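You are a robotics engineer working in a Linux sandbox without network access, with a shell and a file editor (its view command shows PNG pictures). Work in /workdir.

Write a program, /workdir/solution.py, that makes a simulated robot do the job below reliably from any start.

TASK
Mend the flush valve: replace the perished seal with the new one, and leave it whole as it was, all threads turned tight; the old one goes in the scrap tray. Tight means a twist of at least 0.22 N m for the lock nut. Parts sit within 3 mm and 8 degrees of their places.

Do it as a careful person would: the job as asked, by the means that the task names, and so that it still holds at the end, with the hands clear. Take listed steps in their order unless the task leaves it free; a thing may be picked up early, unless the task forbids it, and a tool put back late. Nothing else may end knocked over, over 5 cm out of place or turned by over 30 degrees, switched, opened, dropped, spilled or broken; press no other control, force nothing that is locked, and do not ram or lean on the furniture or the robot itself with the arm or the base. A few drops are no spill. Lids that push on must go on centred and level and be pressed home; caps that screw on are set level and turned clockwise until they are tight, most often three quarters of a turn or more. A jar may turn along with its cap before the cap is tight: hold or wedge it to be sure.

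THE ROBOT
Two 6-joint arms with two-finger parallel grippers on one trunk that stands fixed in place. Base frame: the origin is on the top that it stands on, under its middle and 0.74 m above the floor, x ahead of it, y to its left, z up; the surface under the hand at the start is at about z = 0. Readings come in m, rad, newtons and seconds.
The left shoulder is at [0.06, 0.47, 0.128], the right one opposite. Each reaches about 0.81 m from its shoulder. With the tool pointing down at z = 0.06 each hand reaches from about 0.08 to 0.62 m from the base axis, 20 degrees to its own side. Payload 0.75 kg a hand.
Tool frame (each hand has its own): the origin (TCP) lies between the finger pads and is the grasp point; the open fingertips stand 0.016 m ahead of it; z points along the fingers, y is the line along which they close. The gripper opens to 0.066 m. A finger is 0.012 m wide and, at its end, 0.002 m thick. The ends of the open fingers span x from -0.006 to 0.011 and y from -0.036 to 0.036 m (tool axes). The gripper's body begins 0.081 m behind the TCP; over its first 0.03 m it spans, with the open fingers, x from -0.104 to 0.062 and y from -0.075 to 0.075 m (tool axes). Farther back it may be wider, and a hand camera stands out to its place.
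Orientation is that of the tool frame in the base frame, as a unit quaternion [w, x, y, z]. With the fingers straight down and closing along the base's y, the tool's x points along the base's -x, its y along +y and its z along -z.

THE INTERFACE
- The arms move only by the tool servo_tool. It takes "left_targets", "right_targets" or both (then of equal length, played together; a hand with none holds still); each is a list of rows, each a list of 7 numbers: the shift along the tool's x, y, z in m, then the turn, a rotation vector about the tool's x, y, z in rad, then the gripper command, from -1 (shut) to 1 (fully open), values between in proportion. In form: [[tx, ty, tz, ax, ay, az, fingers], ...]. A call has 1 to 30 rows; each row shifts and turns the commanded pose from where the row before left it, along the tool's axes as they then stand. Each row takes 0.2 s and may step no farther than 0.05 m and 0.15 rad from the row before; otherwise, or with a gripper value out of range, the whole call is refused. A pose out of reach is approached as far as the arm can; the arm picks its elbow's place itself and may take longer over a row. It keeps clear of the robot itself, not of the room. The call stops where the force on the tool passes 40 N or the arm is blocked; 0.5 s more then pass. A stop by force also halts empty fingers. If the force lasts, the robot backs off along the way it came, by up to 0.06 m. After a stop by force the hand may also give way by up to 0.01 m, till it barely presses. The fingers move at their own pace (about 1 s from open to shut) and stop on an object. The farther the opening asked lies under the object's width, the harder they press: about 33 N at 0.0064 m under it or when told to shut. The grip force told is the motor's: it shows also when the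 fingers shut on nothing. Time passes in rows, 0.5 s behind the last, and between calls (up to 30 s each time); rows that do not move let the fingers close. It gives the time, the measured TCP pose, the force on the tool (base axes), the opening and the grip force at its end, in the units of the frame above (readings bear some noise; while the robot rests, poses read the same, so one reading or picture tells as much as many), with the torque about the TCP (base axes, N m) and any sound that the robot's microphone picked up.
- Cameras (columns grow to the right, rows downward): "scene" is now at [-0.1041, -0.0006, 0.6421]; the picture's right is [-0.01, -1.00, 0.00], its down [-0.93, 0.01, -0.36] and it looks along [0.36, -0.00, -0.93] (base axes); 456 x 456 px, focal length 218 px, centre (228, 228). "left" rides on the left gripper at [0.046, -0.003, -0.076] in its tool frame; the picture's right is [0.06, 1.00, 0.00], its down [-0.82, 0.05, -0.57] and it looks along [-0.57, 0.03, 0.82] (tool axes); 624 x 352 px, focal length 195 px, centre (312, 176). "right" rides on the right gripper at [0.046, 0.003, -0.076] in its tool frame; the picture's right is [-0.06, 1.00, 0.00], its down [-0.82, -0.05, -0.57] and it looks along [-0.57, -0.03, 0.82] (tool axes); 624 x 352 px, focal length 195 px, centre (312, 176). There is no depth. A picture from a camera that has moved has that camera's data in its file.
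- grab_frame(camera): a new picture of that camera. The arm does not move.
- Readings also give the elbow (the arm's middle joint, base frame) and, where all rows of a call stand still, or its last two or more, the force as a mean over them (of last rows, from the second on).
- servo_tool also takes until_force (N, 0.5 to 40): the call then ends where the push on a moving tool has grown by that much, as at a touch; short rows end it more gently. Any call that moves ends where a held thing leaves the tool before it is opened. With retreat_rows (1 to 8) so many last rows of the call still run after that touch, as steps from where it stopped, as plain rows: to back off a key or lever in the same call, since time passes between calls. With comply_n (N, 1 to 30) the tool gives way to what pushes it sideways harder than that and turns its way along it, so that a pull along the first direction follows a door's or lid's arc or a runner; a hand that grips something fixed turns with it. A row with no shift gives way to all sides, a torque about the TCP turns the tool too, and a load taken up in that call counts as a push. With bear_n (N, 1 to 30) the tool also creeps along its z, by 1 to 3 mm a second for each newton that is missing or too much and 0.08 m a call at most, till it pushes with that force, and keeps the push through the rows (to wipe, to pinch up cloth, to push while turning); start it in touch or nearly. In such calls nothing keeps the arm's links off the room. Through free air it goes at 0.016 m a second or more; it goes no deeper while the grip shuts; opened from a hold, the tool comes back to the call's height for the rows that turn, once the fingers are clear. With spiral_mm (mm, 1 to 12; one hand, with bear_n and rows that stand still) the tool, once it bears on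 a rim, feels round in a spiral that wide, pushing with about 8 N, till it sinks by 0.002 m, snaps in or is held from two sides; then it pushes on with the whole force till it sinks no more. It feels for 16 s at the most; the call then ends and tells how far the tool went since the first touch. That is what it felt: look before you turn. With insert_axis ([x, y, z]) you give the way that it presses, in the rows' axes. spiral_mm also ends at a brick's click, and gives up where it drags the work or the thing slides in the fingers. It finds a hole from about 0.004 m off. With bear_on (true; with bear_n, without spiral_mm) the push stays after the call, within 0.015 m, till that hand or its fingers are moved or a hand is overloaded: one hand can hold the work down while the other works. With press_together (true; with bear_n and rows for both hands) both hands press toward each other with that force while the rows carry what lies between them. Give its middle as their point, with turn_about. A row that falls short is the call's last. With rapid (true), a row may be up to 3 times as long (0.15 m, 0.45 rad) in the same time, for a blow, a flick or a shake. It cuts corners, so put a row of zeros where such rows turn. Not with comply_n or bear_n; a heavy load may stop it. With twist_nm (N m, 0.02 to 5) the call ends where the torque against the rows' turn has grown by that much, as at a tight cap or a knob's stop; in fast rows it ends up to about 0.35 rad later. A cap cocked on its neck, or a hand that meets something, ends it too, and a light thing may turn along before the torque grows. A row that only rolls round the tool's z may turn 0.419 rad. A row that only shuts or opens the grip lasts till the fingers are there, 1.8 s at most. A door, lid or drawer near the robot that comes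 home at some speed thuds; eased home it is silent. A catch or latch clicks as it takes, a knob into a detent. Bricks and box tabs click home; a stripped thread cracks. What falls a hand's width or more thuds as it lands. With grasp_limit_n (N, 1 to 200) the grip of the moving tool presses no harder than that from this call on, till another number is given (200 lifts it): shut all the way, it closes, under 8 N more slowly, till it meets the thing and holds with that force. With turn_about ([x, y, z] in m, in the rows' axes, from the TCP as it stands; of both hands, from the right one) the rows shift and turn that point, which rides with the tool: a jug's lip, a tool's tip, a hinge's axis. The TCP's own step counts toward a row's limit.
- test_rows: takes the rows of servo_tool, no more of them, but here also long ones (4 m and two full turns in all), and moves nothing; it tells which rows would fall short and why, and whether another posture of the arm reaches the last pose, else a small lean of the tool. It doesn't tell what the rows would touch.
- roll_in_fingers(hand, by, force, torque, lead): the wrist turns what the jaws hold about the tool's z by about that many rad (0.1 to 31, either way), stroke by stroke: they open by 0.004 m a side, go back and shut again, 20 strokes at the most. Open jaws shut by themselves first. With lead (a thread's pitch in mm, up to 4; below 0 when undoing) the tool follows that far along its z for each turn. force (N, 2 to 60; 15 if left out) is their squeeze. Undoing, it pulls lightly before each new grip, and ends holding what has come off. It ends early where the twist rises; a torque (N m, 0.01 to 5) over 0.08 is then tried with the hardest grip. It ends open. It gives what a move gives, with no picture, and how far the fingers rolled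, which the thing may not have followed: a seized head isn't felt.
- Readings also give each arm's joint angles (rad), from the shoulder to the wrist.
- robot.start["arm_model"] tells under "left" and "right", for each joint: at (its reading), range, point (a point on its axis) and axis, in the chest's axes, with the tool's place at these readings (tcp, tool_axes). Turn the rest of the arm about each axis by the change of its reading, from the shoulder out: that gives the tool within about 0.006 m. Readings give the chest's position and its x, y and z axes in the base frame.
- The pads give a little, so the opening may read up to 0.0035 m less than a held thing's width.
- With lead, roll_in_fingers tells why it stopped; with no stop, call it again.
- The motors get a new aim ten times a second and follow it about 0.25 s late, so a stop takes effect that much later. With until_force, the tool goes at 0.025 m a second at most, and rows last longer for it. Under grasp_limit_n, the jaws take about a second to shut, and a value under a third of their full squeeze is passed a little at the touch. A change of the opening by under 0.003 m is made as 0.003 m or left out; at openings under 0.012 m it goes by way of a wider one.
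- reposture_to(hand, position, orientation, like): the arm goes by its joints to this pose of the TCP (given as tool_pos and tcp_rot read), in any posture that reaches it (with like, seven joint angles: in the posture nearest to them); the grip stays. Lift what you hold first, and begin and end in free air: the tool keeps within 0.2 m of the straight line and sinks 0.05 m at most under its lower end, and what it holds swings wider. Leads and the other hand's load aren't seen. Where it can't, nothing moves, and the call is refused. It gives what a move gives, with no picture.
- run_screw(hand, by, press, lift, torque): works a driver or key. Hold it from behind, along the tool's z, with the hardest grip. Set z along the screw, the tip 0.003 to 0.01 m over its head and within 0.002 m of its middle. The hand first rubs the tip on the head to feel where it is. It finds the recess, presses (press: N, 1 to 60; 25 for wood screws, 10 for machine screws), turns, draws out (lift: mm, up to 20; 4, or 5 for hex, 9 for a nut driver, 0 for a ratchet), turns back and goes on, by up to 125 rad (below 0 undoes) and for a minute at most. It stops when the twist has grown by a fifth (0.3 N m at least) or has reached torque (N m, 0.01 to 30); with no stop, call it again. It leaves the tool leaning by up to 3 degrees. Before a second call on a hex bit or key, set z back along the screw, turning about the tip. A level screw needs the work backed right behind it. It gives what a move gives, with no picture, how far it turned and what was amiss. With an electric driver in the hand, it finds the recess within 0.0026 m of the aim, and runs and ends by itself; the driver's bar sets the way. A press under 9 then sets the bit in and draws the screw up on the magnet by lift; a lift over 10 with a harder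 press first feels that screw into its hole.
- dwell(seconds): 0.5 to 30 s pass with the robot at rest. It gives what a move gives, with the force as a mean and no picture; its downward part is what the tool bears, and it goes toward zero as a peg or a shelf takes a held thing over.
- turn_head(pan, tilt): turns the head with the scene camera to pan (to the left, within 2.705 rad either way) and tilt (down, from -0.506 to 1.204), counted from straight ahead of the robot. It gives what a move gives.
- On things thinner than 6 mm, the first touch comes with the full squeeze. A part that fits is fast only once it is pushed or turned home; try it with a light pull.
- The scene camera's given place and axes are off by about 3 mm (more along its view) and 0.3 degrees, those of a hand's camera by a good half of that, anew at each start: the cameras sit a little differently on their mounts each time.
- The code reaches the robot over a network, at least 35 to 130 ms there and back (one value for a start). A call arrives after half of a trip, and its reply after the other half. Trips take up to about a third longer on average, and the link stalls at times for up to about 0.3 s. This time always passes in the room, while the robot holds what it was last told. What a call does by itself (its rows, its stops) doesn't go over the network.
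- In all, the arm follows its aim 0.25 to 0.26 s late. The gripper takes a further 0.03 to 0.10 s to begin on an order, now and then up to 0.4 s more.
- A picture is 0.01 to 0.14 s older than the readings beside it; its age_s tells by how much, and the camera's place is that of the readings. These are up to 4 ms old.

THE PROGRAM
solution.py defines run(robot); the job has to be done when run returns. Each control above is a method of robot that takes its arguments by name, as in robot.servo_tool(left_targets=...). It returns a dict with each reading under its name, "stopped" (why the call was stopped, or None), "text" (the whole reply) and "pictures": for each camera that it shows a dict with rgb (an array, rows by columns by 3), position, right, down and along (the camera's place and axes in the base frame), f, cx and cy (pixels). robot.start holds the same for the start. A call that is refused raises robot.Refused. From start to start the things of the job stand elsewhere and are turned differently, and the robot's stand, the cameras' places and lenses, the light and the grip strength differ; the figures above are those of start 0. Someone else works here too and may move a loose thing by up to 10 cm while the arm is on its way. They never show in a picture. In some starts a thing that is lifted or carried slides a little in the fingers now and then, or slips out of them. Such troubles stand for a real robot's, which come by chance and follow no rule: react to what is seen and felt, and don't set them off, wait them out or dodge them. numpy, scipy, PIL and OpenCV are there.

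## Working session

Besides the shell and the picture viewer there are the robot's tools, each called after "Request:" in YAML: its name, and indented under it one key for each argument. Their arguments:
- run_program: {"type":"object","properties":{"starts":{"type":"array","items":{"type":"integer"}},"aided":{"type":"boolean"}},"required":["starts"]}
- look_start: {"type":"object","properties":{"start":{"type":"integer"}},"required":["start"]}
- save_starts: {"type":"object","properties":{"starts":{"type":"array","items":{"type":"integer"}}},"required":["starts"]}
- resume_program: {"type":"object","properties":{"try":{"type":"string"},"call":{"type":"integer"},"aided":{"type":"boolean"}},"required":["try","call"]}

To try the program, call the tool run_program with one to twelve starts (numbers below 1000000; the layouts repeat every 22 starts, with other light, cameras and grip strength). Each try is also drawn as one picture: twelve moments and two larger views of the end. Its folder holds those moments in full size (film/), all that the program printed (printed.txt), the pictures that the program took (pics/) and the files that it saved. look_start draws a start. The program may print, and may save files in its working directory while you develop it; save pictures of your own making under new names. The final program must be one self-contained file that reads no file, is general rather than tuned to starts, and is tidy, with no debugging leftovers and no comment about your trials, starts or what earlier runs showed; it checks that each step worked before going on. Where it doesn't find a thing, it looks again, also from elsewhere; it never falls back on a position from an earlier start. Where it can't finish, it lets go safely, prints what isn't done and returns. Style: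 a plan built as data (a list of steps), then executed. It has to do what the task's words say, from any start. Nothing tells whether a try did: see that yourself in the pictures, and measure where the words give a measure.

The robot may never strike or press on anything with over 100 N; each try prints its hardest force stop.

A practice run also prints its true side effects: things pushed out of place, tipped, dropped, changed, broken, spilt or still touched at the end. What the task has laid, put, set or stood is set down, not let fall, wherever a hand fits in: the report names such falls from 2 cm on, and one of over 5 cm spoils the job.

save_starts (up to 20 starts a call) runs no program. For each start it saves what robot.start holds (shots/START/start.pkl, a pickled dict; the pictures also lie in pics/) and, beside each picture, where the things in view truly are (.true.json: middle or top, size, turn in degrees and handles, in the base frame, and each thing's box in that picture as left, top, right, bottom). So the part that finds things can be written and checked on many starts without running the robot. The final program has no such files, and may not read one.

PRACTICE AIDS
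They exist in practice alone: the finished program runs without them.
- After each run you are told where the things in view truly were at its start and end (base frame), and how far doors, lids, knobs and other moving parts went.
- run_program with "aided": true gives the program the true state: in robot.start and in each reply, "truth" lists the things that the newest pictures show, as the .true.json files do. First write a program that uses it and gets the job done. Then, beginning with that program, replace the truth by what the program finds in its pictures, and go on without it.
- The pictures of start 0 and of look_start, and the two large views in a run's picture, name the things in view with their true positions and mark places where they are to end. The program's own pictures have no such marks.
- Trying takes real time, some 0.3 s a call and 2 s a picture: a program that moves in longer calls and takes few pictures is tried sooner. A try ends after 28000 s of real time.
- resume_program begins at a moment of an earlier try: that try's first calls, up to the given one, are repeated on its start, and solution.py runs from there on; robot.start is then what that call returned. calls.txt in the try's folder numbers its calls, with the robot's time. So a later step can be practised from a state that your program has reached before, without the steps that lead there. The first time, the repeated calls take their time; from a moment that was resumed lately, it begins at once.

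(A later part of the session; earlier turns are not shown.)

```bash
cd /workdir && cat src/b_shapes.py src/c_fit.py src/d_find.py src/e_belief.py src/z_dev.py
```

```text
# ---------------------------------------------------------------- the things of the job

class Shape:
    """An outline in mm above a thing's foot: drums (r, low, high), rims (r, height), lines and studs."""

    def __init__(self, drums=(), rims=(), lines=(), studs=(), play=0.0, pace=4.0):
        self.drums = np.array(drums, float).reshape(-1, 3) * MM
        self.rims = np.array(rims, float).reshape(-1, 2) * MM
        self.lines = np.array(lines, float).reshape(-1, 2, 3) * MM
        self.studs = np.array(studs, float).reshape(-1, 4) * MM
        self.play, self.pace = play * MM, pace * MM

    def edges(self, eye):
        """The outline from `eye`, as a list of (points, tangents)."""
        found = [stroke(a, b, self.pace) for a, b in self.lines] + [arc(r, z) for r, z in self.rims]
        found += [(arc(r, z)[0] + (x, y, 0), arc(r, z)[1]) for x, y, r, z in self.studs]
        facing, distance = bearing(eye), norm(eye[:2])
        for r, low, high in self.drums:
            half = np.arccos(r / max(distance, r))
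            found.append(arc(r, high, facing + half, facing + 2 * np.pi - half))
            found.append(arc(r, low, facing - half, facing + half))
            for side in (facing - half, facing + half) if half else ():
                found.append(stroke(r * toward(side) + low * UP, r * toward(side) + high * UP, self.pace))
        return found


class Screen(Shape):
    """Drums that hide what lies behind them and have no outline of their own."""

    def edges(self, eye):
        return []


def arc(r, z, first=0.0, last=2 * np.pi):
    count = int((last - first) * (4 + 250 * r))
    a = first + (last - first) * (np.arange(count) + 0.5) / max(count, 1)
    return np.c_[r * np.cos(a), r * np.sin(a), z + 0 * a], np.c_[-np.sin(a), np.cos(a), 0 * a]


def stroke(a, b, pace):
    along = np.linspace(0, 1, int(norm(b - a) / pace) + 2)[1:-1, None]
    return a + along * (b - a), np.tile((b - a) / norm(b - a), (len(along), 1))


def rectangle(x, y, z, cut):
    return ([[(s * x, cut - y, z), (s * x, y - cut, z)] for s in (-1, 1)]
            + [[(cut - x, s * y, z), (x - cut, s * y, z)] for s in (-1, 1)])




# ---------------------------------------------------------------- fitting outlines to a picture

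class View:
    """A picture, the pose of its camera and the pixels that something nearer covers."""

    def __init__(self, picture, camera):
        lab = cv2.cvtColor(picture['rgb'].astype(np.float32) / 255, cv2.COLOR_RGB2Lab)
        self.lab = cv2.GaussianBlur(lab, (0, 0), 0.6)
        self.rgb = picture['rgb']
        self.f = picture['f']
        self.centre = np.array([picture['cx'], picture['cy']]) - 0.5
        self.camera = camera
        self.covered = np.zeros(lab.shape[:2], np.uint8)

    def depth(self, points):
        return (points - self.camera.p) @ self.camera.R[:, 2]

    def pixels(self, points):
        c = (points - self.camera.p) @ self.camera.R
        return c[..., :2] / np.maximum(c[..., 2:], 1e-3) * self.f + self.centre

    def cover(self, points, margin=3):
        """Marks the convex hull of these points as hiding what lies behind."""
        hull = cv2.convexHull(np.clip(self.pixels(points), -5000, 5000).round().astype(np.int32))
        cv2.fillConvexPoly(self.covered, hull, 1)
        cv2.polylines(self.covered, [hull], True, 1, 2 * margin)

    def cover_part(self, shape, pose):
        for r, low, high in shape.drums:
            self.cover(pose.carry(np.vstack([arc(r, low)[0], arc(r, high)[0]])))

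    def shows(self, points):
        uv = self.pixels(points)
        height, width = self.covered.shape
        inside = (self.depth(points) > 0.02) & (uv > 3).all(-1) & (uv < (width - 4, height - 4)).all(-1)
        u, v = uv[inside].round().astype(int).T
        inside[inside] = self.covered[v, u] == 0
        return inside

    def sample(self, uv):
        uv = uv.astype(np.float32)
        return cv2.remap(self.lab, uv[..., 0], uv[..., 1], cv2.INTER_CUBIC, borderMode=cv2.BORDER_REPLICATE)


def camera_pose(picture):
    return Pose(picture['position'], squared_up([picture['right'], picture['down'], picture['along']]).T)


def behind(points, eye, drums, skin=0.0007):
    """Which points lie within or behind one of these drums, which share the z axis."""
    ray = eye - points
    rise = np.where(abs(ray[:, 2]) < 1e-9, 1e-9, ray[:, 2])
    nearest = -(points[:, :2] * ray[:, :2]).sum(1) / np.maximum((ray[:, :2] ** 2).sum(1), 1e-12)
    hidden = np.zeros(len(points), bool)
    for r, low, high in drums:
        a, b = (low - points[:, 2]) / rise, (high - skin - points[:, 2]) / rise
        first, last = np.maximum(np.minimum(a, b), 0), np.minimum(np.maximum(a, b), 1)
        closest = points[:, :2] + np.clip(nearest, first, last)[:, None] * ray[:, :2]
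        hidden |= (first < last) & (np.linalg.norm(closest, axis=1) < r - skin)
    return hidden


class Outline:
    """The edge points that a view should show of a stack of (shape, height), and how they move."""

    def __init__(self, view, stack, pose):
        eye = pose.R.T @ (view.camera.p - pose.p)
        edges = [(points + z * UP, tangents, k) for k, (shape, z) in enumerate(stack)
                 for points, tangents in shape.edges(eye - z * UP)]
        local, tangents = (np.vstack([edge[i] for edge in edges]) for i in (0, 1))
        edge_of = np.repeat(np.arange(len(edges)), [len(edge[0]) for edge in edges])
        drums = np.vstack([shape.drums + (0, z, z) for shape, z in stack])
        points = pose.carry(local)
        keep = view.shows(points) & ~behind(local, eye, drums)
        points, tangents = points[keep], tangents[keep] @ pose.R.T
        self.view, self.count, self.edge = view, len(points), edge_of[keep]
        self.piece = np.array([edge[2] for edge in edges])[self.edge]
        self.uv = view.pixels(points)
        along = view.pixels(points + 1e-4 * tangents) - self.uv
        self.along = along / (np.linalg.norm(along, axis=1, keepdims=True) + 1e-12)
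        self.normal = self.along[:, ::-1] * (1, -1)
        slant = -(self.normal * (self.uv - view.centre)).sum(1) / view.f
        pull = np.c_[self.normal, slant] @ view.camera.R.T * (view.f / view.depth(points))[:, None]
        self.slope = np.c_[pull, np.cross(points - pose.p, pull)]

    def contrast(self, reach):
        """The colour gradient across each point, every half pixel out to `reach`."""
        offsets = np.arange(-reach - 1, reach + 1.01, 0.5)
        line = self.uv[:, None] + offsets[:, None] * self.normal[:, None]
        profile = sum(self.view.sample(line + k * self.along[:, None]) for k in (-1, 0, 1)) / 3
        return offsets[1:-1], np.linalg.norm(profile[:, 2:] - profile[:, :-2], axis=2)

    def candidates(self, reach):
        """Offset and strength of the three strongest edges across each point."""
        offsets, g = self.contrast(reach)
        left, middle, right = g[:, :-2], g[:, 1:-1], g[:, 2:]
        strength = np.where((middle >= left) & (middle > right) & (middle > 2.5), middle, 0)
        places = offsets[1:-1] + 0.25 * (left - right) / np.minimum(left - 2 * middle + right, -1e-6)
        best = np.argsort(-strength, axis=1)[:, :3]
        return np.take_along_axis(places, best, 1), np.take_along_axis(strength, best, 1)


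def rough_fit(view, stack, pose, prior):
    """A cross-entropy search, within the prior, for the pose that puts most points on edges."""
    outline = Outline(view, stack, pose)
    if outline.count < 12:
        return pose
    play = np.sqrt(((outline.slope @ prior) * outline.slope).sum(1))
    reach = int(np.clip(3 * np.percentile(play, 90), 4, 36))
    offsets, g = outline.contrast(reach)
    g = np.minimum(g, 12)
    weight = np.linalg.inv(prior)
    random = np.random.default_rng(0)
    mean, cov = np.zeros(6), prior
    for blur in (4, 3, 3, 2, 2, 1.5, 1):
        smooth = gaussian_filter1d(g, blur, axis=1)
        tries = random.multivariate_normal(mean, cov, 900, check_valid='ignore')
        index = np.clip(((tries @ outline.slope.T - offsets[0]) * 2).round().astype(int), 0, len(offsets) - 1)
        score = smooth[np.arange(outline.count), index].mean(1) - 0.03 * ((tries @ weight) * tries).sum(1)
        elite = tries[np.argsort(-score)[:45]]
        mean, cov = elite.mean(0), np.cov(elite.T) * 1.3
    return pose.nudged(mean)


class Fit:
    """The pose of a stack in a view, given a guess and its covariance.

    Beside the pose it solves for each loose part's play and for a small bias of each edge, so
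    that `cov` is honest. `overall` is the share of the outline that was found.
    """

    def __init__(self, view, stack, guess, prior):
        self.pose, self.cov = rough_fit(view, stack, guess, prior), prior
        self.overall = self.sharpness = 0.0
        for gate in (3.0, 2.0, 1.5):
            outline = Outline(view, stack, self.pose)
            if outline.count < 20:
                self.overall = self.sharpness = 0.0
                break
            self.improve(outline, stack, guess, prior, gate)
        self.delta = self.pose.minus(guess)
        self.surprise = float(self.delta @ np.linalg.solve(prior, self.delta))

    def improve(self, outline, stack, guess, prior, gate):
        columns, deviations = [outline.slope], []
        for k, (shape, _) in enumerate(stack):
            columns.append(outline.slope[:, :2] * (outline.piece == k)[:, None])
            deviations += [shape.play * (k > 0) + 1e-6] * 2
        edges = np.unique(outline.edge)
        slope = np.hstack(columns + [outline.edge[:, None] == edges])
        stiffness = block_diag(np.linalg.inv(prior), np.diag(1 / np.r_[deviations, np.full(len(edges), 0.3)] ** 2))
        spent = np.r_[self.pose.minus(guess), np.zeros(len(stiffness) - 6)]
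        places, strengths = outline.candidates(gate + 2)
        rows, step = np.arange(outline.count), np.zeros(len(stiffness))
        for _ in range(6):
            misses = places - (slope @ step)[:, None]
            pick = np.argmax(np.sqrt(strengths) * np.exp(-2 * np.minimum(abs(misses) / gate, 5) ** 2), 1)
            miss, strength = misses[rows, pick], strengths[rows, pick]
            weight = np.minimum(strength / 10, 1) * np.maximum(1 - (miss / gate) ** 2, 0) ** 2 / 0.5 ** 2
            cov = np.linalg.inv(slope.T @ (slope * weight[:, None]) + stiffness)
            step = step + cov @ (slope.T @ (weight * miss) - stiffness @ (spent + step))
        found = (abs(miss) < 1) & (strength > 0)
        self.pose, self.cov, self.overall = self.pose.nudged(step[:6]), cov[:6, :6], found.mean()
        self.shifts = step[6:6 + 2 * len(stack)].reshape(-1, 2)
        self.sharpness = (found * np.minimum(strength / 20, 1)).mean()
        self.debug = (outline, miss + (slope @ step) - outline.slope @ step[:6], strength, found, step)


# ---------------------------------------------------------------- finding things by their colour

CELL = 0.004
CELLS = np.stack(np.meshgrid(np.arange(-0.05, 0.62, CELL), np.arange(-0.70, 0.70, CELL), 0.0, indexing='ij'), -1)[:, :, 0]


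def coloured(view, name):
    """The pixels that have this thing's colour, with the white balance taken from the table."""
    rgb = view.rgb.astype(np.float32) / 255
    hue, saturation, value = cv2.split(cv2.cvtColor(rgb, cv2.COLOR_RGB2HSV))
    table = (abs(hue - 118) < 45) & (abs(saturation - 0.2) < 0.1) & (value > 0.25) & (view.covered == 0)
    scale = (0.87, 1.0, 0.835) / np.median(rgb[table], axis=0) if table.sum() > 500 else np.full(3, 1.6)
    hue, saturation, value = cv2.split(cv2.cvtColor((rgb * scale).astype(np.float32), cv2.COLOR_RGB2HSV))
    middle, tolerance, pale, deep, dark, bright = COLOURS[name]
    return ((abs((hue - middle + 180) % 360 - 180) <= tolerance) & (saturation >= pale) & (saturation <= deep)
            & (value >= dark) & (value <= bright) & (view.covered == 0))


def chart(view, name, height):
    """For each cell of the table, whether the view shows this thing's colour at that height over it."""
    points = CELLS + height * UP
    uv = view.pixels(points).astype(np.float32)
    seen = cv2.remap(coloured(view, name).astype(np.float32), uv[..., 0], uv[..., 1], cv2.INTER_LINEAR)
    return seen * (view.depth(points) > 0.02)


def patches(view, name, radius, height):
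    """The likeliest places on the table of a patch of this thing's colour and size."""
    reach = int(1.6 * radius / CELL) + 1
    distance = np.hypot(*np.mgrid[-reach:reach + 1, -reach:reach + 1]) * CELL
    disc, ring = distance <= radius, (distance > 1.15 * radius) & (distance <= 1.6 * radius)
    score = cv2.filter2D(chart(view, name, height), -1, disc / disc.sum() - 0.7 * ring / ring.sum(),
                         borderType=cv2.BORDER_CONSTANT)
    places = []
    while score.max() > 0.2 and len(places) < 4:
        places.append(CELLS[np.unravel_index(score.argmax(), score.shape)])
        score[np.linalg.norm(CELLS - places[-1], axis=2) < 1.6 * radius] = 0
    return places


def elbow_room(view):
    """For each cell, how far it is from anything that isn't bare table."""
    bare = cv2.medianBlur((chart(view, 'table', 0.0) > 0.4).astype(np.uint8), 3)
    return cv2.distanceTransform(bare, cv2.DIST_L2, 5) * CELL


# ---------------------------------------------------------------- what is believed

class Belief:
    """One Kalman filter over named blocks of six small errors: those of the arms and of the things."""

    def __init__(self):
        self.blocks, self.mean, self.cov = {}, np.zeros(0), np.zeros((0, 0))

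    def __getitem__(self, name):
        return self.mean[self.blocks[name]]

    def reset(self, name, cov, mean=0.0):
        if name not in self.blocks:
            self.blocks[name] = slice(len(self.mean), len(self.mean) + 6)
            self.mean, self.cov = np.pad(self.mean, (0, 6)), np.pad(self.cov, (0, 6))
        self.loosen(name, cov, keep=0.0)
        self.mean[self.blocks[name]] = mean

    def loosen(self, name, cov, keep=1.0):
        block = self.blocks[name]
        self.mean[block] *= keep
        self.cov[block] *= keep
        self.cov[:, block] *= keep
        self.cov[block, block] += cov

    def stacked(self, slopes):
        matrix = np.zeros((6, len(self.mean)))
        for name, slope in slopes.items():
            matrix[:, self.blocks[name]] = slope
        return matrix

    def doubt(self, slopes):
        """The covariance of a pose that depends on the blocks with these slopes."""
        matrix = self.stacked(slopes)
        return matrix @ self.cov @ matrix.T

    def learn(self, slopes, prior, fit):
        gain = self.cov @ self.stacked(slopes).T @ np.linalg.inv(prior)
        self.mean += gain @ fit.delta
        self.cov += gain @ (fit.cov - prior) @ gain.T
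        self.cov = (self.cov + self.cov.T) / 2


# ================================================================ development harness (not part of the final program)
import pickle, time, base64, zlib, traceback
np.set_printoptions(precision=1, suppress=True, linewidth=250)
TN = {'nut': 'lock nut', 'head': 'valve head', 'float': 'half-flush float', 'cage': 'valve cage', 'tube': 'lift tube', 'old seal': 'perished seal', 'new seal': 'new seal', 'stand': 'flush valve stand', 'tray': 'scrap tray'}
class Recorder:
    def __init__(s, robot, first=0):
        s.robot, s.start, s.n, s.log, s.last, s.truth = robot, robot.start, first, [], robot.start, {}
        s.Refused = robot.Refused
    def __getattr__(s, name):
        f = getattr(s.robot, name)
        def call(**kw):
            s.n += 1; r = f(**kw); s.last = r
            s.log.append((name, kw, {k: ({c: {a: b for a, b in p.items() if a != 'rgb'} for c, p in v.items()} if k == 'pictures' else v) for k, v in r.items()}))
            if name == 'grab_frame' and r.get('truth'): s.truth = {t['name']: t for t in r['truth'] if 'centre' in t}
            if r.get('stopped'): say('STOPPED', r['stopped'])
            for h in ('left', 'right'):
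                if name == 'servo_tool' and h + '_targets' in kw and r[h + '_grip_force'] < 15 and .033 * (kw[h + '_targets'][-1][6] + 1) < r[h + '_grip_width'] - .006: say('EASED', h, r[h + '_grip_width'], r[h + '_grip_force'])
            for l in r.get('text', '').split('\n'):
                if 'sound' in l or 'hear' in l or 'microphone' in l: say('SOUND', l)
            return r
        return call
REC = None; SNAPS = {}
def say(*a): print('[%d %.0fs]' % (REC.n, REC.last.get('time_s', -1)), *a, flush=True)
def truth(name):
    t = REC.truth.get(TN[name])
    return '' if t is None else 'T(%d %d %d y%d t%d)' % (*(np.array(t['centre'][:2]) * 1e3).round(), round(t['foot_top_z'][0] * 1e3), t['yaw'], t['tilt'])
LASTFIT = []
_fit = Fit.__init__
def _f(s, *a):
    _fit(s, *a); LASTFIT.append(s); del LASTFIT[:-4]
Fit.__init__ = _f
def fs(): f = LASTFIT[-1]; return 'ov%.2f sh%.2f su%.0f n%d' % (f.overall, f.sharpness, f.surprise, f.debug[0].count if hasattr(f, 'debug') else 0)
def ps(p): return '%s y%.0f t%.1f' % (p.p * 1e3, p.yaw() / DEG, p.lean() / DEG)
def hook(cls, name, after, before=None):
    f = getattr(cls, name)
    def g(s, *a, **k):
        b = before(s, *a, **k) if before else None
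        r = f(s, *a, **k); after(s, r, b, *a, **k); return r
    setattr(cls, name, g)
hook(Bench, 'sight', lambda s, r, b, arm, view, name: say('  sight', name, r, fs(), 'moved', (s.pose(name).p - arm.tool().p - b) * 1e3, ps(s.pose(name)), truth(name)), lambda s, arm, view, name: s.pose(name).p - arm.tool().p)
hook(Bench, 'gauge', lambda s, r, b, view, name: say('  gauge', name, r, fs(), 'z %.1f -> %.1f' % (b * 1e3, s.built[name] * 1e3), truth(name)), lambda s, view, name: s.built[name])
hook(Bench, 'search', lambda s, r, b, view, name: say('  search', name, r, ps(s.pose(name)) if r else '', truth(name)))
hook(Arm, 'measure_load', lambda s, r, b, view: say('  load', s.held, fs(), 'grip', s.grip().p * 1e3, s.grip().R[:2, 2] / DEG, ps(s.load()), truth(s.held)))
hook(Arm, 'settle', lambda s, r, b, goal, tip=(0, 0, 0), within=0: say('  settle', REC.n - b[0], 'calls', b[1], '->', (s.tool().carry(np.array(tip)) - goal.carry(np.array(tip))) * 1e3, 'lean', s.tool().minus(goal)[3:] * 1e3), lambda s, goal, tip=(0, 0, 0), within=0: (REC.n, (s.tool().carry(np.array(tip)) - goal.carry(np.array(tip))) * 1e3))
hook(Arm, 'take', lambda s, r, b, name, pose, hardest=0: say('  take', name, 'w', s.width, 'gf', s.squeeze, 'F', s.force, 'T', s.torque * 100))
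hook(Arm, 'move', lambda s, r, b, *poses, **k: say('  move%s' % ('*' if k.get('touching') else ''), poses[-1].p * 1e3, 'miss', (s.tool().p - poses[-1].p) * 1e3, 'F', s.force, 'foot %.1f' % (s.load().p[2] * 1e3) if s.held else ''))
hook(Arm, 'roll', lambda s, r, b, angle, **k: say('  roll %.3f' % angle, k, 'got %.3f' % (s.roll_angle() - b), 'F', s.force, 'T', s.torque * 100, 'w', s.width) if s.held else None, lambda s, *a, **k: s.roll_angle())
hook(Arm, 'find_mount', lambda s, r, b: say('mount', s.hand, fs(), s.camera_seat.p * 1e3))
def freeze(o):
    if isinstance(o, (Pose, Belief, Bench, Arm, Chain, Job)): return ('OBJ', type(o).__name__, {k: freeze(v) for k, v in o.__dict__.items() if k not in ('robot', 'arms') and not (k == 'belief' and not isinstance(o, Bench))})
    if isinstance(o, dict): return {k: freeze(v) for k, v in o.items()}
    if isinstance(o, np.ndarray) and o.size > 20000: return o.astype(np.float16)
    return o
def thaw(o):
    if isinstance(o, tuple) and len(o) == 3 and isinstance(o[0], str) and o[0] == 'OBJ':
        x = object.__new__(globals()[o[1]]); x.__dict__.update({k: thaw(v) for k, v in o[2].items()}); return x
    if isinstance(o, dict): return {k: thaw(v) for k, v in o.items()}
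    if isinstance(o, np.ndarray) and o.dtype == np.float16: return o.astype(np.float32)
    return o
def dump():
    if not globals().get('OFFLINE'): pickle.dump(dict(log=REC.log, snaps=SNAPS, start=REC.start), open('rec.pkl', 'wb'))
_carry_out, _run, _Job = carry_out, run, Job
def carry_out(job, step):
    index = FULL.index(step)
    SNAPS.setdefault(index, (REC.n, zlib.compress(pickle.dumps(freeze(job))))); dump()
    say('STEP', index, step.aim, 'real %.0f' % (time.time() - T0), 'offsets', job.bench.belief['right', 'offset'] * 1e3)
    if globals().get('BEFORE'): BEFORE(job, index)
    return _carry_out(job, step)
_recover = Job.recover
def _rec(job, name):
    key = 100 + len([k for k in SNAPS if k >= 100]); SNAPS[key] = (REC.n, zlib.compress(pickle.dumps(freeze(job)))); dump()
    say('RECOVER', name, 'snapshot', key); return _recover(job, name)
Job.recover = _rec
FULL = list(PLAN)
def run(robot):
    global REC, T0, Job
    T0 = time.time(); resume = globals().get('RESUME'); first = 0
    REC = Recorder(robot, resume[1] if resume else 0)
    if resume:
        first = resume[0]; job = thaw(pickle.loads(zlib.decompress(base64.b64decode(resume[2])))); job.robot = REC; job.arms = job.right, job.left
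        for a in job.arms: a.robot, a.belief = REC, job.bench.belief
        Job = lambda r: job
    PLAN[:] = FULL[first:globals().get('LAST', 99)]
    try:
        if resume and resume[3]:
            try: job.recover(PLAN[0].thing)
            except Trouble as t: say('TROUBLE', t)
        _run(REC)
    except Exception: print(traceback.format_exc())
    finally:
        PLAN[:] = FULL; Job = _Job; say('END real %.0f' % (time.time() - T0)); dump()
if globals().get('JOINTLOG'):
    hook(Arm, 'follow', lambda s, r, b, goals, touching=False, **k: say('     follow travel', (goals[-1] - b[0]) * 1e3, 'miss', (s.q - goals[-1]) * 1e3, 'aimed', (s.aim - goals[-1]) * 1e3, 'middle', b[1] * 1e3), lambda s, *a, **k: (s.q, s.middle))
```

```bash
cd /workdir && cat dev/build.py dev/mock.py; ls runs
```

```text
"""build.py [final] [last=N] [resume=RUN:STEP[:RECOVERY SNAPSHOT]] [out=FILE]"""
import sys, glob, pickle, base64
o = dict(a.split('=') if '=' in a else (a, 1) for a in sys.argv[1:])
s = ''.join(open(f).read() for f in sorted(glob.glob('/workdir/src/[a-y]*.py')))
if 'final' in o: s = ''.join(l for l in s.splitlines(True) if 'self.debug' not in l)
else:
    s += open('/workdir/src/z_dev.py').read()
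    if 'last' in o: s += '\nLAST = %s\n' % o['last']
    if 'resume' in o:
        run, step, *key = o['resume'].split(':'); n, b = pickle.load(open('/workdir/runs/%s/rec.pkl' % run, 'rb'))['snaps'][int((key or [step])[0])]
        s += '\nRESUME = (%s, %d, %r, %r)\n' % (step, n, base64.b64encode(b), bool(key)); print('resume at call', n)
    if 'extra' in o: s += open(o['extra']).read()
open(o.get('out', '/workdir/solution.py'), 'w').write(s)
"""A rough stand-in for the robot, for shaking out the program's logic."""
import sys, pickle, json, glob, subprocess, os
opts = dict(a.split('=') for a in sys.argv[2:])
out = '/tmp/mock_sol_%d.py' % os.getpid()
subprocess.run(['python3', '/workdir/dev/build.py', 'out=' + out]); OFFLINE = True; JOINTLOG = 'joints' in opts
exec(compile(open(out).read(), out, 'exec'))
RGB = {'nut': (60, 58, 55), 'head': (72, 150, 80), 'float': (86, 138, 190), 'cage': (250, 249, 240), 'tube': (226, 217, 195), 'old seal': (86, 77, 63), 'new seal': (235, 105, 85), 'stand': (140, 142, 145)}
class Mock:
    class Refused(Exception): pass
    def __init__(s, n, slips=(), moves=()):
        s.rng = np.random.default_rng(n); st = pickle.load(open('/workdir/shots/%d/start.pkl' % n, 'rb')); s.st = st; s.t = 0
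        T = {}
        for f in glob.glob('/workdir/shots/%d/pics/*.true.json' % n):
            for t in json.load(open(f))['things']: T[t['name']] = t
        c = lambda k: flat(T[k].get('centre', T[k].get('top')))
        s.V = c('lock nut'); s.P = {k: upright(s.V + PARTS[k].seat * UP) for k in PARTS}; s.P['stand'] = upright(s.V)
        s.P['new seal'] = upright(c('new seal') + PEG_SHOULDER * UP); s.peg = c('new seal'); s.P['tray'] = upright(c('scrap tray'), T['scrap tray']['yaw'] * DEG)
        s.thread = 0.0; s.A = {}; s.slips, s.moves, s.carries = dict(slips), dict(moves), 0; s.hard = 0; s.near = {}
        for h in ('left', 'right'):
            ch = Chain(st, h); q = np.array(st[h + '_joint angles'])[JOINTS]; tool = ch.forward(q)[0]
            rd = Pose(st[h + '_tool_pos'], Rotation.from_quat(np.roll(st[h + '_tcp_rot'], -1)).as_matrix())
            s.A[h] = dict(ch=ch, q=q, aim=q.copy(), cmd=tool.nudged(np.r_[0, 0, .002, 0, .012, 0]), w=.066, held=None, off=s.rng.normal(0, [.008, .005, .005, .03, .012, .04]), mount=rd.inverse() @ camera_pose(st['pictures'][h]), F=np.zeros(3), T=np.zeros(3), ask=.066)
        s.start = dict(st, pictures={c: s.picture(c) for c in ('left', 'right', 'scene')})
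    def tool(s, h, q=None): a = s.A[h]; return a['ch'].forward((a['q'] if q is None else q) + a['off'])[0]
    def support(s, k, p):
        """height at which part k with foot p comes to rest"""
        d = norm(flat(p - s.P['stand'].p)); gate = PARTS[k].gates[0]
        if d < 0.02 and p[2] > PARTS[k].seat - .01:
            if p[2] > gate - 0.0015 and d > {'nut': .0013, 'cage': .0008, 'float': .0008}.get(k, .0025): return gate
            return PARTS[k].seat + (s.thread if k == 'nut' else 0)
        if norm(flat(p - s.peg)) < .01: return PEG_SHOULDER
        return TRAY_FLOOR if norm(flat(p - s.P['tray'].p)) < .04 else 0.0
    def drop(s, h, far=0):
        a = s.A[h]; k = a['held']; a['held'] = None; p = s.P[k].p
        if norm(flat(p - s.P['stand'].p)) < .004 and p[2] < ROD_TOP: p = flat(s.P['stand'].p) + p[2] * UP
        elif far: p = p + far * toward(s.rng.uniform(-1.5, 1.5))
        z = s.support(k, p)
        if p[2] - z > .012: print('MOCK: %s fell %.0f mm' % (k, (p[2] - z) * 1e3))
        s.P[k] = upright(flat(p) + z * UP, s.P[k].yaw())
    def step(s, h, row, twist):
        a = s.A[h]; ch = a['ch']; a['cmd'] = a['cmd'] @ Pose(row[:3], turn(row[3:6])); s.t += .2
        aim = ch.inverse(a['cmd'], a['aim']); a['aim'] = aim
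        if (aim < ch.range[:, 0]).any() or (aim > ch.range[:, 1]).any(): raise RuntimeError('joint limit %s' % aim)
        aim = aim + s.rng.normal(0, .0013, 6); q = np.clip(a['q'], aim - DEAD_BAND, aim + DEAD_BAND); a['F'] = np.array([0, 0, -3.]); a['T'] = np.zeros(3); why = None
        k = a['held']
        if k:
            new = s.tool(h, q) @ a['grip']; old = s.P[k]; lo = s.support(k, flat(new.p) + old.p[2] * UP); hi = 9
            if k == 'nut' and norm(flat(old.p - s.P['stand'].p)) < .005 and old.p[2] < PARTS[k].seat + .0088:
                s.thread -= (q[5] - a['q'][5]) / 2 / np.pi * PITCH
                if s.thread < 0:
                    back = -s.thread / PITCH * 2 * np.pi; s.thread = 0; q[5] -= back; a['T'][2] = 20 * back
                    if twist and a['T'][2] > twist: why = 'twist'
                s.thread = min(s.thread, .008); lo = PARTS[k].seat + s.thread
                if s.thread < .0078: hi = lo + .0003
                new = s.tool(h, q) @ a['grip']
            dz = np.clip(new.p[2], lo, hi) - new.p[2]
            if dz: q = ch.inverse(ch.forward(q)[0] + dz * UP, q); a['F'] = np.array([0, 0, dz * 2000 + 4 * np.sign(dz)]); s.hard = max(s.hard, abs(dz * 2000))
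            s.P[k] = s.tool(h, q) @ a['grip']; a['path'] += norm(s.P[k].p - old.p)
        s.watch(h, q); a['q'] = q; ask = a['ask'] = .033 * (row[6] + 1); tool = s.tool(h)
        if k and ask > PARTS[k].width: s.drop(h)
        elif k and a['path'] > a['slip']: s.drop(h, .04); a['w'] = ask; return 'the held thing left the tool'
        elif not k and ask < a['w'] - .001:
            for k in PARTS:
                g = tool.inverse() @ s.P[k]; top = tool.inverse().carry(s.P[k].carry(PARTS[k].height * UP))
                if ask < PARTS[k].width < a['w'] and norm(top[:2]) < .008 and -.02 < top[2] < .0145:
                    if abs(top[1]) > .003 or abs(top[0] - (.004 if 'seal' in k else 0)) > .003: print('MOCK: off-centre grasp', k, top * 1e3)
                    g.p[1] -= top[1] * .7; a.update(held=k, grip=g, path=0, slip=s.slips.get(k, [9])[0]); s.slips[k] = s.slips.get(k, [9])[1:] or [9]; break
        a['w'] = PARTS[a['held']].width - .002 if a['held'] else ask
        for k, (d, count) in list(s.moves.items()):
            if k not in (s.A['left']['held'], s.A['right']['held']) and (k not in PARTS or s.P[k].p[2] < .03) and not a['held'] and norm(tool.p - s.P[k].p) < d and s.t > count or k == 'tray' and norm(tool.p - s.P[k].p) < d:
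                shift = np.array([.06, .05 if k in ('new seal', 'tray') else -.03, 0]); print('MOCK: moved', k); del s.moves[k]
                for j in [j for j in s.P if norm(flat(s.P[j].p - s.P[k].p)) < .01]: s.P[j] = s.P[j] + shift
                if k == 'new seal': s.peg = s.peg + shift
        return why
    def watch(s, h, q):
        a = s.A[h]; tool, _, pts = a['ch'].forward(q + a['off']); body = np.c_[tool.carry(HAND_BALLS[:, :3] * MM), HAND_BALLS[:, 3] * MM]
        balls = np.vstack([np.c_[np.linspace(pts[2], pts[4], 7), np.full(7, .036)], body])
        posts = {'mast': [(0, 0, .025, 1)], 'table': [(0, 0, 9, 0)], 'things': [(*p.p[:2], r, p.p[2] + hi) for k, p in s.P.items() if k != a['held'] for r, _, hi in SHAPES[k].drums]}
        for k, v in posts.items():
            c = clearance(balls, v)
            if c < s.near.get(k, (9,))[0]: s.near[k] = (c, max(k for k in SNAPS if k < 100))
    def reply(s, why=None):
        r = dict(stopped=why, text=why or '', time_s=s.t, pictures={})
        for h, a in s.A.items():
            r.update({h + '_joint angles': np.insert(a['q'].round(3), 2, 0), h + '_contact_force': a['F'], h + '_ft_torque': a['T'], h + '_grip_width': a['w'], h + '_grip_force': 33 if a['held'] else 0})
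        return r
    def servo_tool(s, left_targets=None, right_targets=None, twist_nm=None, until_force=None):
        h, rows = ('left', left_targets) if left_targets else ('right', right_targets); why = None
        assert 1 <= len(rows) <= 30
        for r in rows:
            if norm(r[:3]) > .05 or norm(r[3:6]) > (.419 if not any(r[:5]) else .15): raise s.Refused('row too long %s' % r)
        for r in rows:
            why = s.step(h, r, twist_nm)
            if not why and s.A[h]['F'][2] > (until_force or 40) + 4: why = 'force'
            if why: a = s.A[h]; a['cmd'] = a['ch'].forward(a['q'])[0]; a['aim'] = a['q'].copy(); break
        s.t += .6
        return s.reply(why)
    def turn_head(s, pan, tilt): return s.reply()
    def grab_frame(s, camera):
        r = s.reply(); r['pictures'][camera] = s.picture(camera)
        r['truth'] = [dict(name=TN[k], centre=p.p, foot_top_z=[p.p[2]], yaw=p.yaw() / DEG, tilt=p.lean() / DEG) for k, p in s.P.items()]
        return r
    def picture(s, c):
        p = dict(s.st['pictures'][c]); cam = camera_pose(p) if c == 'scene' else s.tool(c) @ s.A[c]['mount']; H, W = p['rgb'].shape[:2]; K = 2
        im = np.full((H * K, W * K, 3), (200, 188, 180), np.uint8)
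        def poly(P, col):
            P = (np.array(P) - cam.p) @ cam.R
            if (P[:, 2] < .01).any():
                a, b = P[P[:, 2] >= .01], P[P[:, 2] < .01]
                if not len(a): return
                P = np.vstack([a] + [a + (x - a) * ((a[:, 2:] - .01) / (a[:, 2:] - x[2])) for x in b[::max(1, len(b) // 6)]])
            uv = np.clip(((P[:, :2] / P[:, 2:] * p['f'] + [p['cx'], p['cy']]) * K - .5) * 16, -4e5, 4e5)
            cv2.fillConvexPoly(im, cv2.convexHull(uv.round().astype(np.int32)), tuple(float(x) for x in col), cv2.LINE_4, 4)
        ring = lambda r, z: np.c_[(r - .00015) * np.cos(np.arange(48) / 48 * 2 * np.pi), (r - .00015) * np.sin(np.arange(48) / 48 * 2 * np.pi), np.full(48, z)]
        box = lambda x, y, z: np.array([(a * x, b * y, z) for a in (-1, 1) for b in (-1, 1)])
        poly(box(.4, .7, 0) + [s.V[0] - .03, -.05, 0], (148, 170, 142))
        for y in (-.47, .47): poly(ring(.11, .01) + [.06, y, 0], (50, 48, 46))
        poly(ring(.045, .02), (120, 120, 125)); poly(ring(.06, .01) + s.V + [.195, -.42, 0], (170, 195, 225)); poly(ring(.03, .005) + s.peg, (170, 120, 70))
        poly(s.P['tray'].carry(box(.065, .05, .0275)), (250, 225, 110)); poly(s.P['stand'].carry(box(.0601, .0744, .0132)), (85, 100, 125))
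        for x, y, r, z in SHAPES['stand'].studs: poly(s.P['stand'].carry(ring(r, z) + [x, y, 0]), (240, 240, 240))
        items = []
        for k in RGB:
            for i, (r, lo, hi) in enumerate(SHAPES[k].drums):
                cuts = np.linspace(lo, hi, int((hi - lo) / .004) + 2) if hi - lo > .05 else (lo, hi)
                for a, b in zip(cuts[:-1], cuts[1:]): items.append((s.P[k].p[2] + b, k, r, a, b, b == hi and i == len(SHAPES[k].drums) - 1))
        for z, k, r, lo, hi, last in sorted(items):
            P = s.P[k]; col = np.array(RGB[k]); poly(P.carry(np.vstack([ring(r, lo), ring(r, hi)])), col * .8)
            if last or r > .02: poly(P.carry(ring(r, hi)), col)
            if last: poly(P.carry(ring(*SHAPES[k].rims[0])), col * (.3 if k != 'stand' else 1.7))
        if c != 'scene':
            for f in np.split(both_fingers(FINGER_HULL, s.A[c]['w']) * MM, 2): poly(s.tool(c).carry(f), (28, 27, 25))
        im = cv2.resize(im, (W, H), interpolation=cv2.INTER_AREA).astype(np.float32) + s.rng.normal(0, 1.2, (H, W, 3))
        p['rgb'] = im.clip(0, 255).astype(np.uint8)
        if 'pics' in opts: cv2.imwrite('/tmp/mock/%04d_%s.png' % (REC.n if REC else 0, c), p['rgb'][..., ::-1])
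        return p
_fm = Arm.find_mount
def fm(s):
    _fm(s); s.camera_seat = M.A[s.hand]['mount'].nudged(np.r_[M.rng.normal(0, .0003, 3), M.rng.normal(0, .002, 3)]); s.belief.reset((s.hand, 'mount'), spread(.0004, .0007, .002, .002))
Arm.find_mount = fm
for n in sys.argv[1].split(','):
    SNAPS.clear(); M = Mock(int(n), eval(opts.get('slips', '{}')), eval(opts.get('moves', '{}'))); run(M)
    print('RESULT', n, 'hard %.0f' % M.hard, 't %.0f' % M.t, *['%s %.0f@%d' % (k, c * 1e3, i) for k, (c, i) in M.near.items()], 'cage yaw %.0f' % (M.P['cage'].yaw() / DEG), *['%s %s' % (k, (p.p - M.P['tray' if k == 'old seal' else 'stand'].p - PARTS[k].seat * UP * (k != 'old seal')) * 1e3) for k, p in M.P.items() if k in PARTS and norm(p.p - M.P['stand'].p - PARTS[k].seat * UP) > .002])
os.remove(out)
003_start0
004_start1
005_start0
005_start10
005_start12
006_start0
007_start0
008_start0
009_start0
009_start10
009_start12
009_start3
010_start0
010_start12
010_start3
011_start0
011_start12
012_start0
012_start10
012_start12
012_start20
012_start3
012_start7
```

```bash
cd /workdir && export OMP_NUM_THREADS=1 OPENBLAS_NUM_THREADS=1; (python3 dev/mock.py 1,2,3,4,5,6,7 > /tmp/m1.txt 2>&1 &) ; python3 dev/mock.py 8,9,10,11,12,13,14 > /tmp/m2.txt 2>&1; sleep 15; grep -hE "RESULT|While|Not done|MOCK|Trace|Error" /tmp/m1.txt /tmp/m2.txt
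```

```text
RESULT 1 hard 8 t 488 mast 19@3 table 22@8 things 10@6 cage yaw -0 old seal [-0.2 -0.   3. ]
RESULT 2 hard 15 t 494 mast 19@3 table 22@8 things 11@6 cage yaw 1 old seal [ 0.5 -0.2  3. ]
RESULT 3 hard 17 t 499 mast 38@3 table 22@8 things 11@6 cage yaw 1 old seal [-0.8  1.2  3. ]
RESULT 4 hard 15 t 491 mast 20@3 table 21@8 things 12@11 cage yaw -1 old seal [-0.3  0.5  3. ]
While trying to put on the float: the float does not go down the rod.
RESULT 5 hard 16 t 520 mast 19@3 table 21@8 things 11@6 cage yaw 1 old seal [-0.9  1.1  3. ]
RESULT 6 hard 6 t 488 mast 19@3 table 20@8 things 12@6 cage yaw 1 old seal [-0.6 -1.3  3. ]
RESULT 7 hard 15 t 489 mast 19@3 table 22@8 things 11@11 cage yaw -0 old seal [-1.6  0.4  3. ]
RESULT 8 hard 8 t 491 mast 20@3 table 21@8 things 10@6 cage yaw 0 old seal [-0.7  1.   3. ]
While trying to put on the float: the float does not go down the rod.
RESULT 9 hard 15 t 525 mast 19@3 table 22@8 things 11@6 cage yaw -1 old seal [-0.3 -0.5  3. ]
MOCK: off-centre grasp nut [3.5 0.3 3.8]
RESULT 10 hard 5 t 479 mast 59@8 table 20@8 things 11@6 cage yaw 0 old seal [-0.2 -0.5  3. ]
RESULT 11 hard 7 t 489 mast 20@3 table 22@8 things 11@11 cage yaw 1 old seal [-1.4 -0.9  3. ]
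While trying to put on the cage: the cage does not go down the rod.
While trying to put on the cage: the cage does not go down the rod.
RESULT 12 hard 17 t 562 mast 34@14 table 22@8 things 11@11 cage yaw -120 old seal [-0.4 -0.8  3. ]
RESULT 13 hard 17 t 484 mast 67@3 table 24@8 things 10@6 cage yaw 0 old seal [-1.  -0.6  3. ]
RESULT 14 hard 14 t 495 mast 20@3 table 21@8 things 9@6 cage yaw 2 old seal [-0.9  0.4  3. ]
```

```bash
cd /workdir && grep -n -B32 -m1 "While trying" /tmp/m1.txt | cut -c1-220
```

```text
1976-[266 325s]   move [ 232.1 -369.9   66. ] miss [-3.8 -1.4 -1.9] F [ 0.  0. -3.] 
1977-[267 325s]   sight float True ov1.00 sh1.00 su0 n125 moved [-0.2 -0.2 -0.1] [ 232. -370.   -0.] y10 t0.0 T(232 -370 0 y10 t0)
1978-[268 325s]   move [ 232. -370.   46.] miss [-0.3 -0.4  1.1] F [ 0.  0. -3.] 
1979-[269 325s]   sight float True ov1.00 sh1.00 su2 n125 moved [0.4 0.1 0.2] [ 232.1 -370.    -0. ] y10 t0.0 T(232 -370 0 y10 t0)
1980-[270 327s]   move [ 232.1 -370.    21. ] miss [-0.1 -0.3  0. ] F [ 0.  0. -3.] 
1981-[271 327s]   sight float True ov1.00 sh1.00 su0 n118 moved [0.1 0.  0. ] [ 232.1 -370.    -0. ] y10 t0.0 T(232 -370 0 y10 t0)
1982-[271 327s]   settle 0 calls [-0.2 -0.4  0. ] -> [-0.2 -0.4  0. ] lean [-1.  -1.7  2.9]
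1983-[272 327s]   take float w 0.054 gf 33 F [ 0.  0. -3.] T [0. 0. 0.]
1984-[273 329s]   move [ 231.  -370.9   50.2] miss [-1.2 -0.8 -0.9] F [ 0.  0. -3.] foot 29.1
1985-[274 329s]   load float ov1.00 sh1.00 su0 n104 grip [-1.4  0.2 20.3] [ 0.2 -0.1] [ 230.7 -370.9   29. ] y10 t0.4 T(231 -371 29 y10 t0)
1986-[275 333s]   move [  75.9 -134.7  230.6] miss [0.7 6.2 1.8] F [ 0.  0. -3.] foot 212.1
1987-[276 333s]   load float ov1.00 sh0.95 su0 n104 grip [-1.4  0.2 20.3] [ 0.2 -0.1] [  77.6 -127.6  212.1] y-0 t0.9 T(78 -128 212 y0 t0)
1988-[276 333s]   sight stand True ov0.81 sh0.74 su1 n448 moved [-0.2 -0.   0.4] [  34.9 -149.5    0.3] y-0 t0.1 T(35 -150 0 y0 t0)
1989-[277 334s]   move [  33.5 -150.1  230.6] miss [ 1.2  0.7 -0.7] F [ 0.  0. -3.] foot 209.6
1990-[278 336s]   move [  33.5 -150.1  186.6] miss [-0.3 -0.7  0.5] F [ 0.  0. -3.] foot 166.8
1991-[279 336s]   load float ov1.00 sh0.95 su0 n104 grip [-1.4  0.2 20.3] [ 0.2 -0.1] [  34.4 -150.2  166.8] y-0 t0.1 T(34 -151 167 y0 t0)
1992-[280 337s]   settle 1 calls [-0.3 -0.6  1.5] -> [-0.4  0.2  1.5] lean [ 4.   0.3 -0. ]
1993-[281 338s]   move* [  33.5 -150.2  174.1] miss [-0.3 -0.6  7.1] F [ 0.   0.  16.8] foot 160.8
1994-[282 340s]   move* [  34.9 -149.9  174.1] miss [ 0.5 -0.4  7. ] F [ 0.  0. 19.] foot 160.8
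1995-[283 341s]   move* [  32.5 -149.1  174.1] miss [-0.9 -0.2  7.3] F [ 0.  0. 17.] foot 161.0
1996-[284 343s]   move* [  34.  -151.2  174.1] miss [ 0.1 -1.1  6.8] F [ 0.   0.  19.5] foot 160.6
1997-[285 344s]   move* [  34.4 -148.6  174.1] miss [-0.6 -0.1  7.2] F [ 0.   0.  16.5] foot 160.9
1998-[286 346s]   move* [  32.8 -150.   174.1] miss [-1.1 -0.5  7. ] F [ 0.   0.  16.9] foot 160.8
1999-[287 347s]   move* [  36.5 -149.8  174.1] miss [-0.2 -0.5  7. ] F [ 0.   0.  19.3] foot 160.8
2000-[288 349s]   move* [  32.5 -148.3  174.1] miss [-1.1 -0.7  6.9] F [ 0.   0.  16.8] foot 160.7
2001-[289 351s]   move* [  34.6 -151.8  174.1] miss [-0.4 -0.   6.9] F [ 0.   0.  16.7] foot 160.7
2002-[290 352s]   move* [  35.5 -148.3  174.1] miss [-0.1  0.3  7.2] F [ 0.   0.  16.5] foot 161.0
2003-[291 354s]   move* [  31.8 -150.8  174.1] miss [-1.4 -0.5  7.1] F [ 0.   0.  19.3] foot 160.9
2004-[292 355s]   move* [  36.4 -151.3  174.1] miss [-0.2 -0.2  6.9] F [ 0.   0.  16.5] foot 160.7
2005-[293 357s]   move* [  33.6 -148.1  174.1] miss [-0.9 -0.1  6.9] F [ 0.   0.  19.7] foot 160.7
2006-[294 359s]   move* [  33.4 -152.2  174.1] miss [-0.5  0.   7. ] F [ 0.   0.  16.7] foot 160.8
2007-[295 360s]   move* [  36.4 -149.6  174.1] miss [-0.2 -0.1  7.1] F [ 0.   0.  19.7] foot 160.9
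2008:While trying to put on the float: the float does not go down the rod.
```

```bash
cd /workdir && python3 dev/build.py
```

```text
(no output)
```

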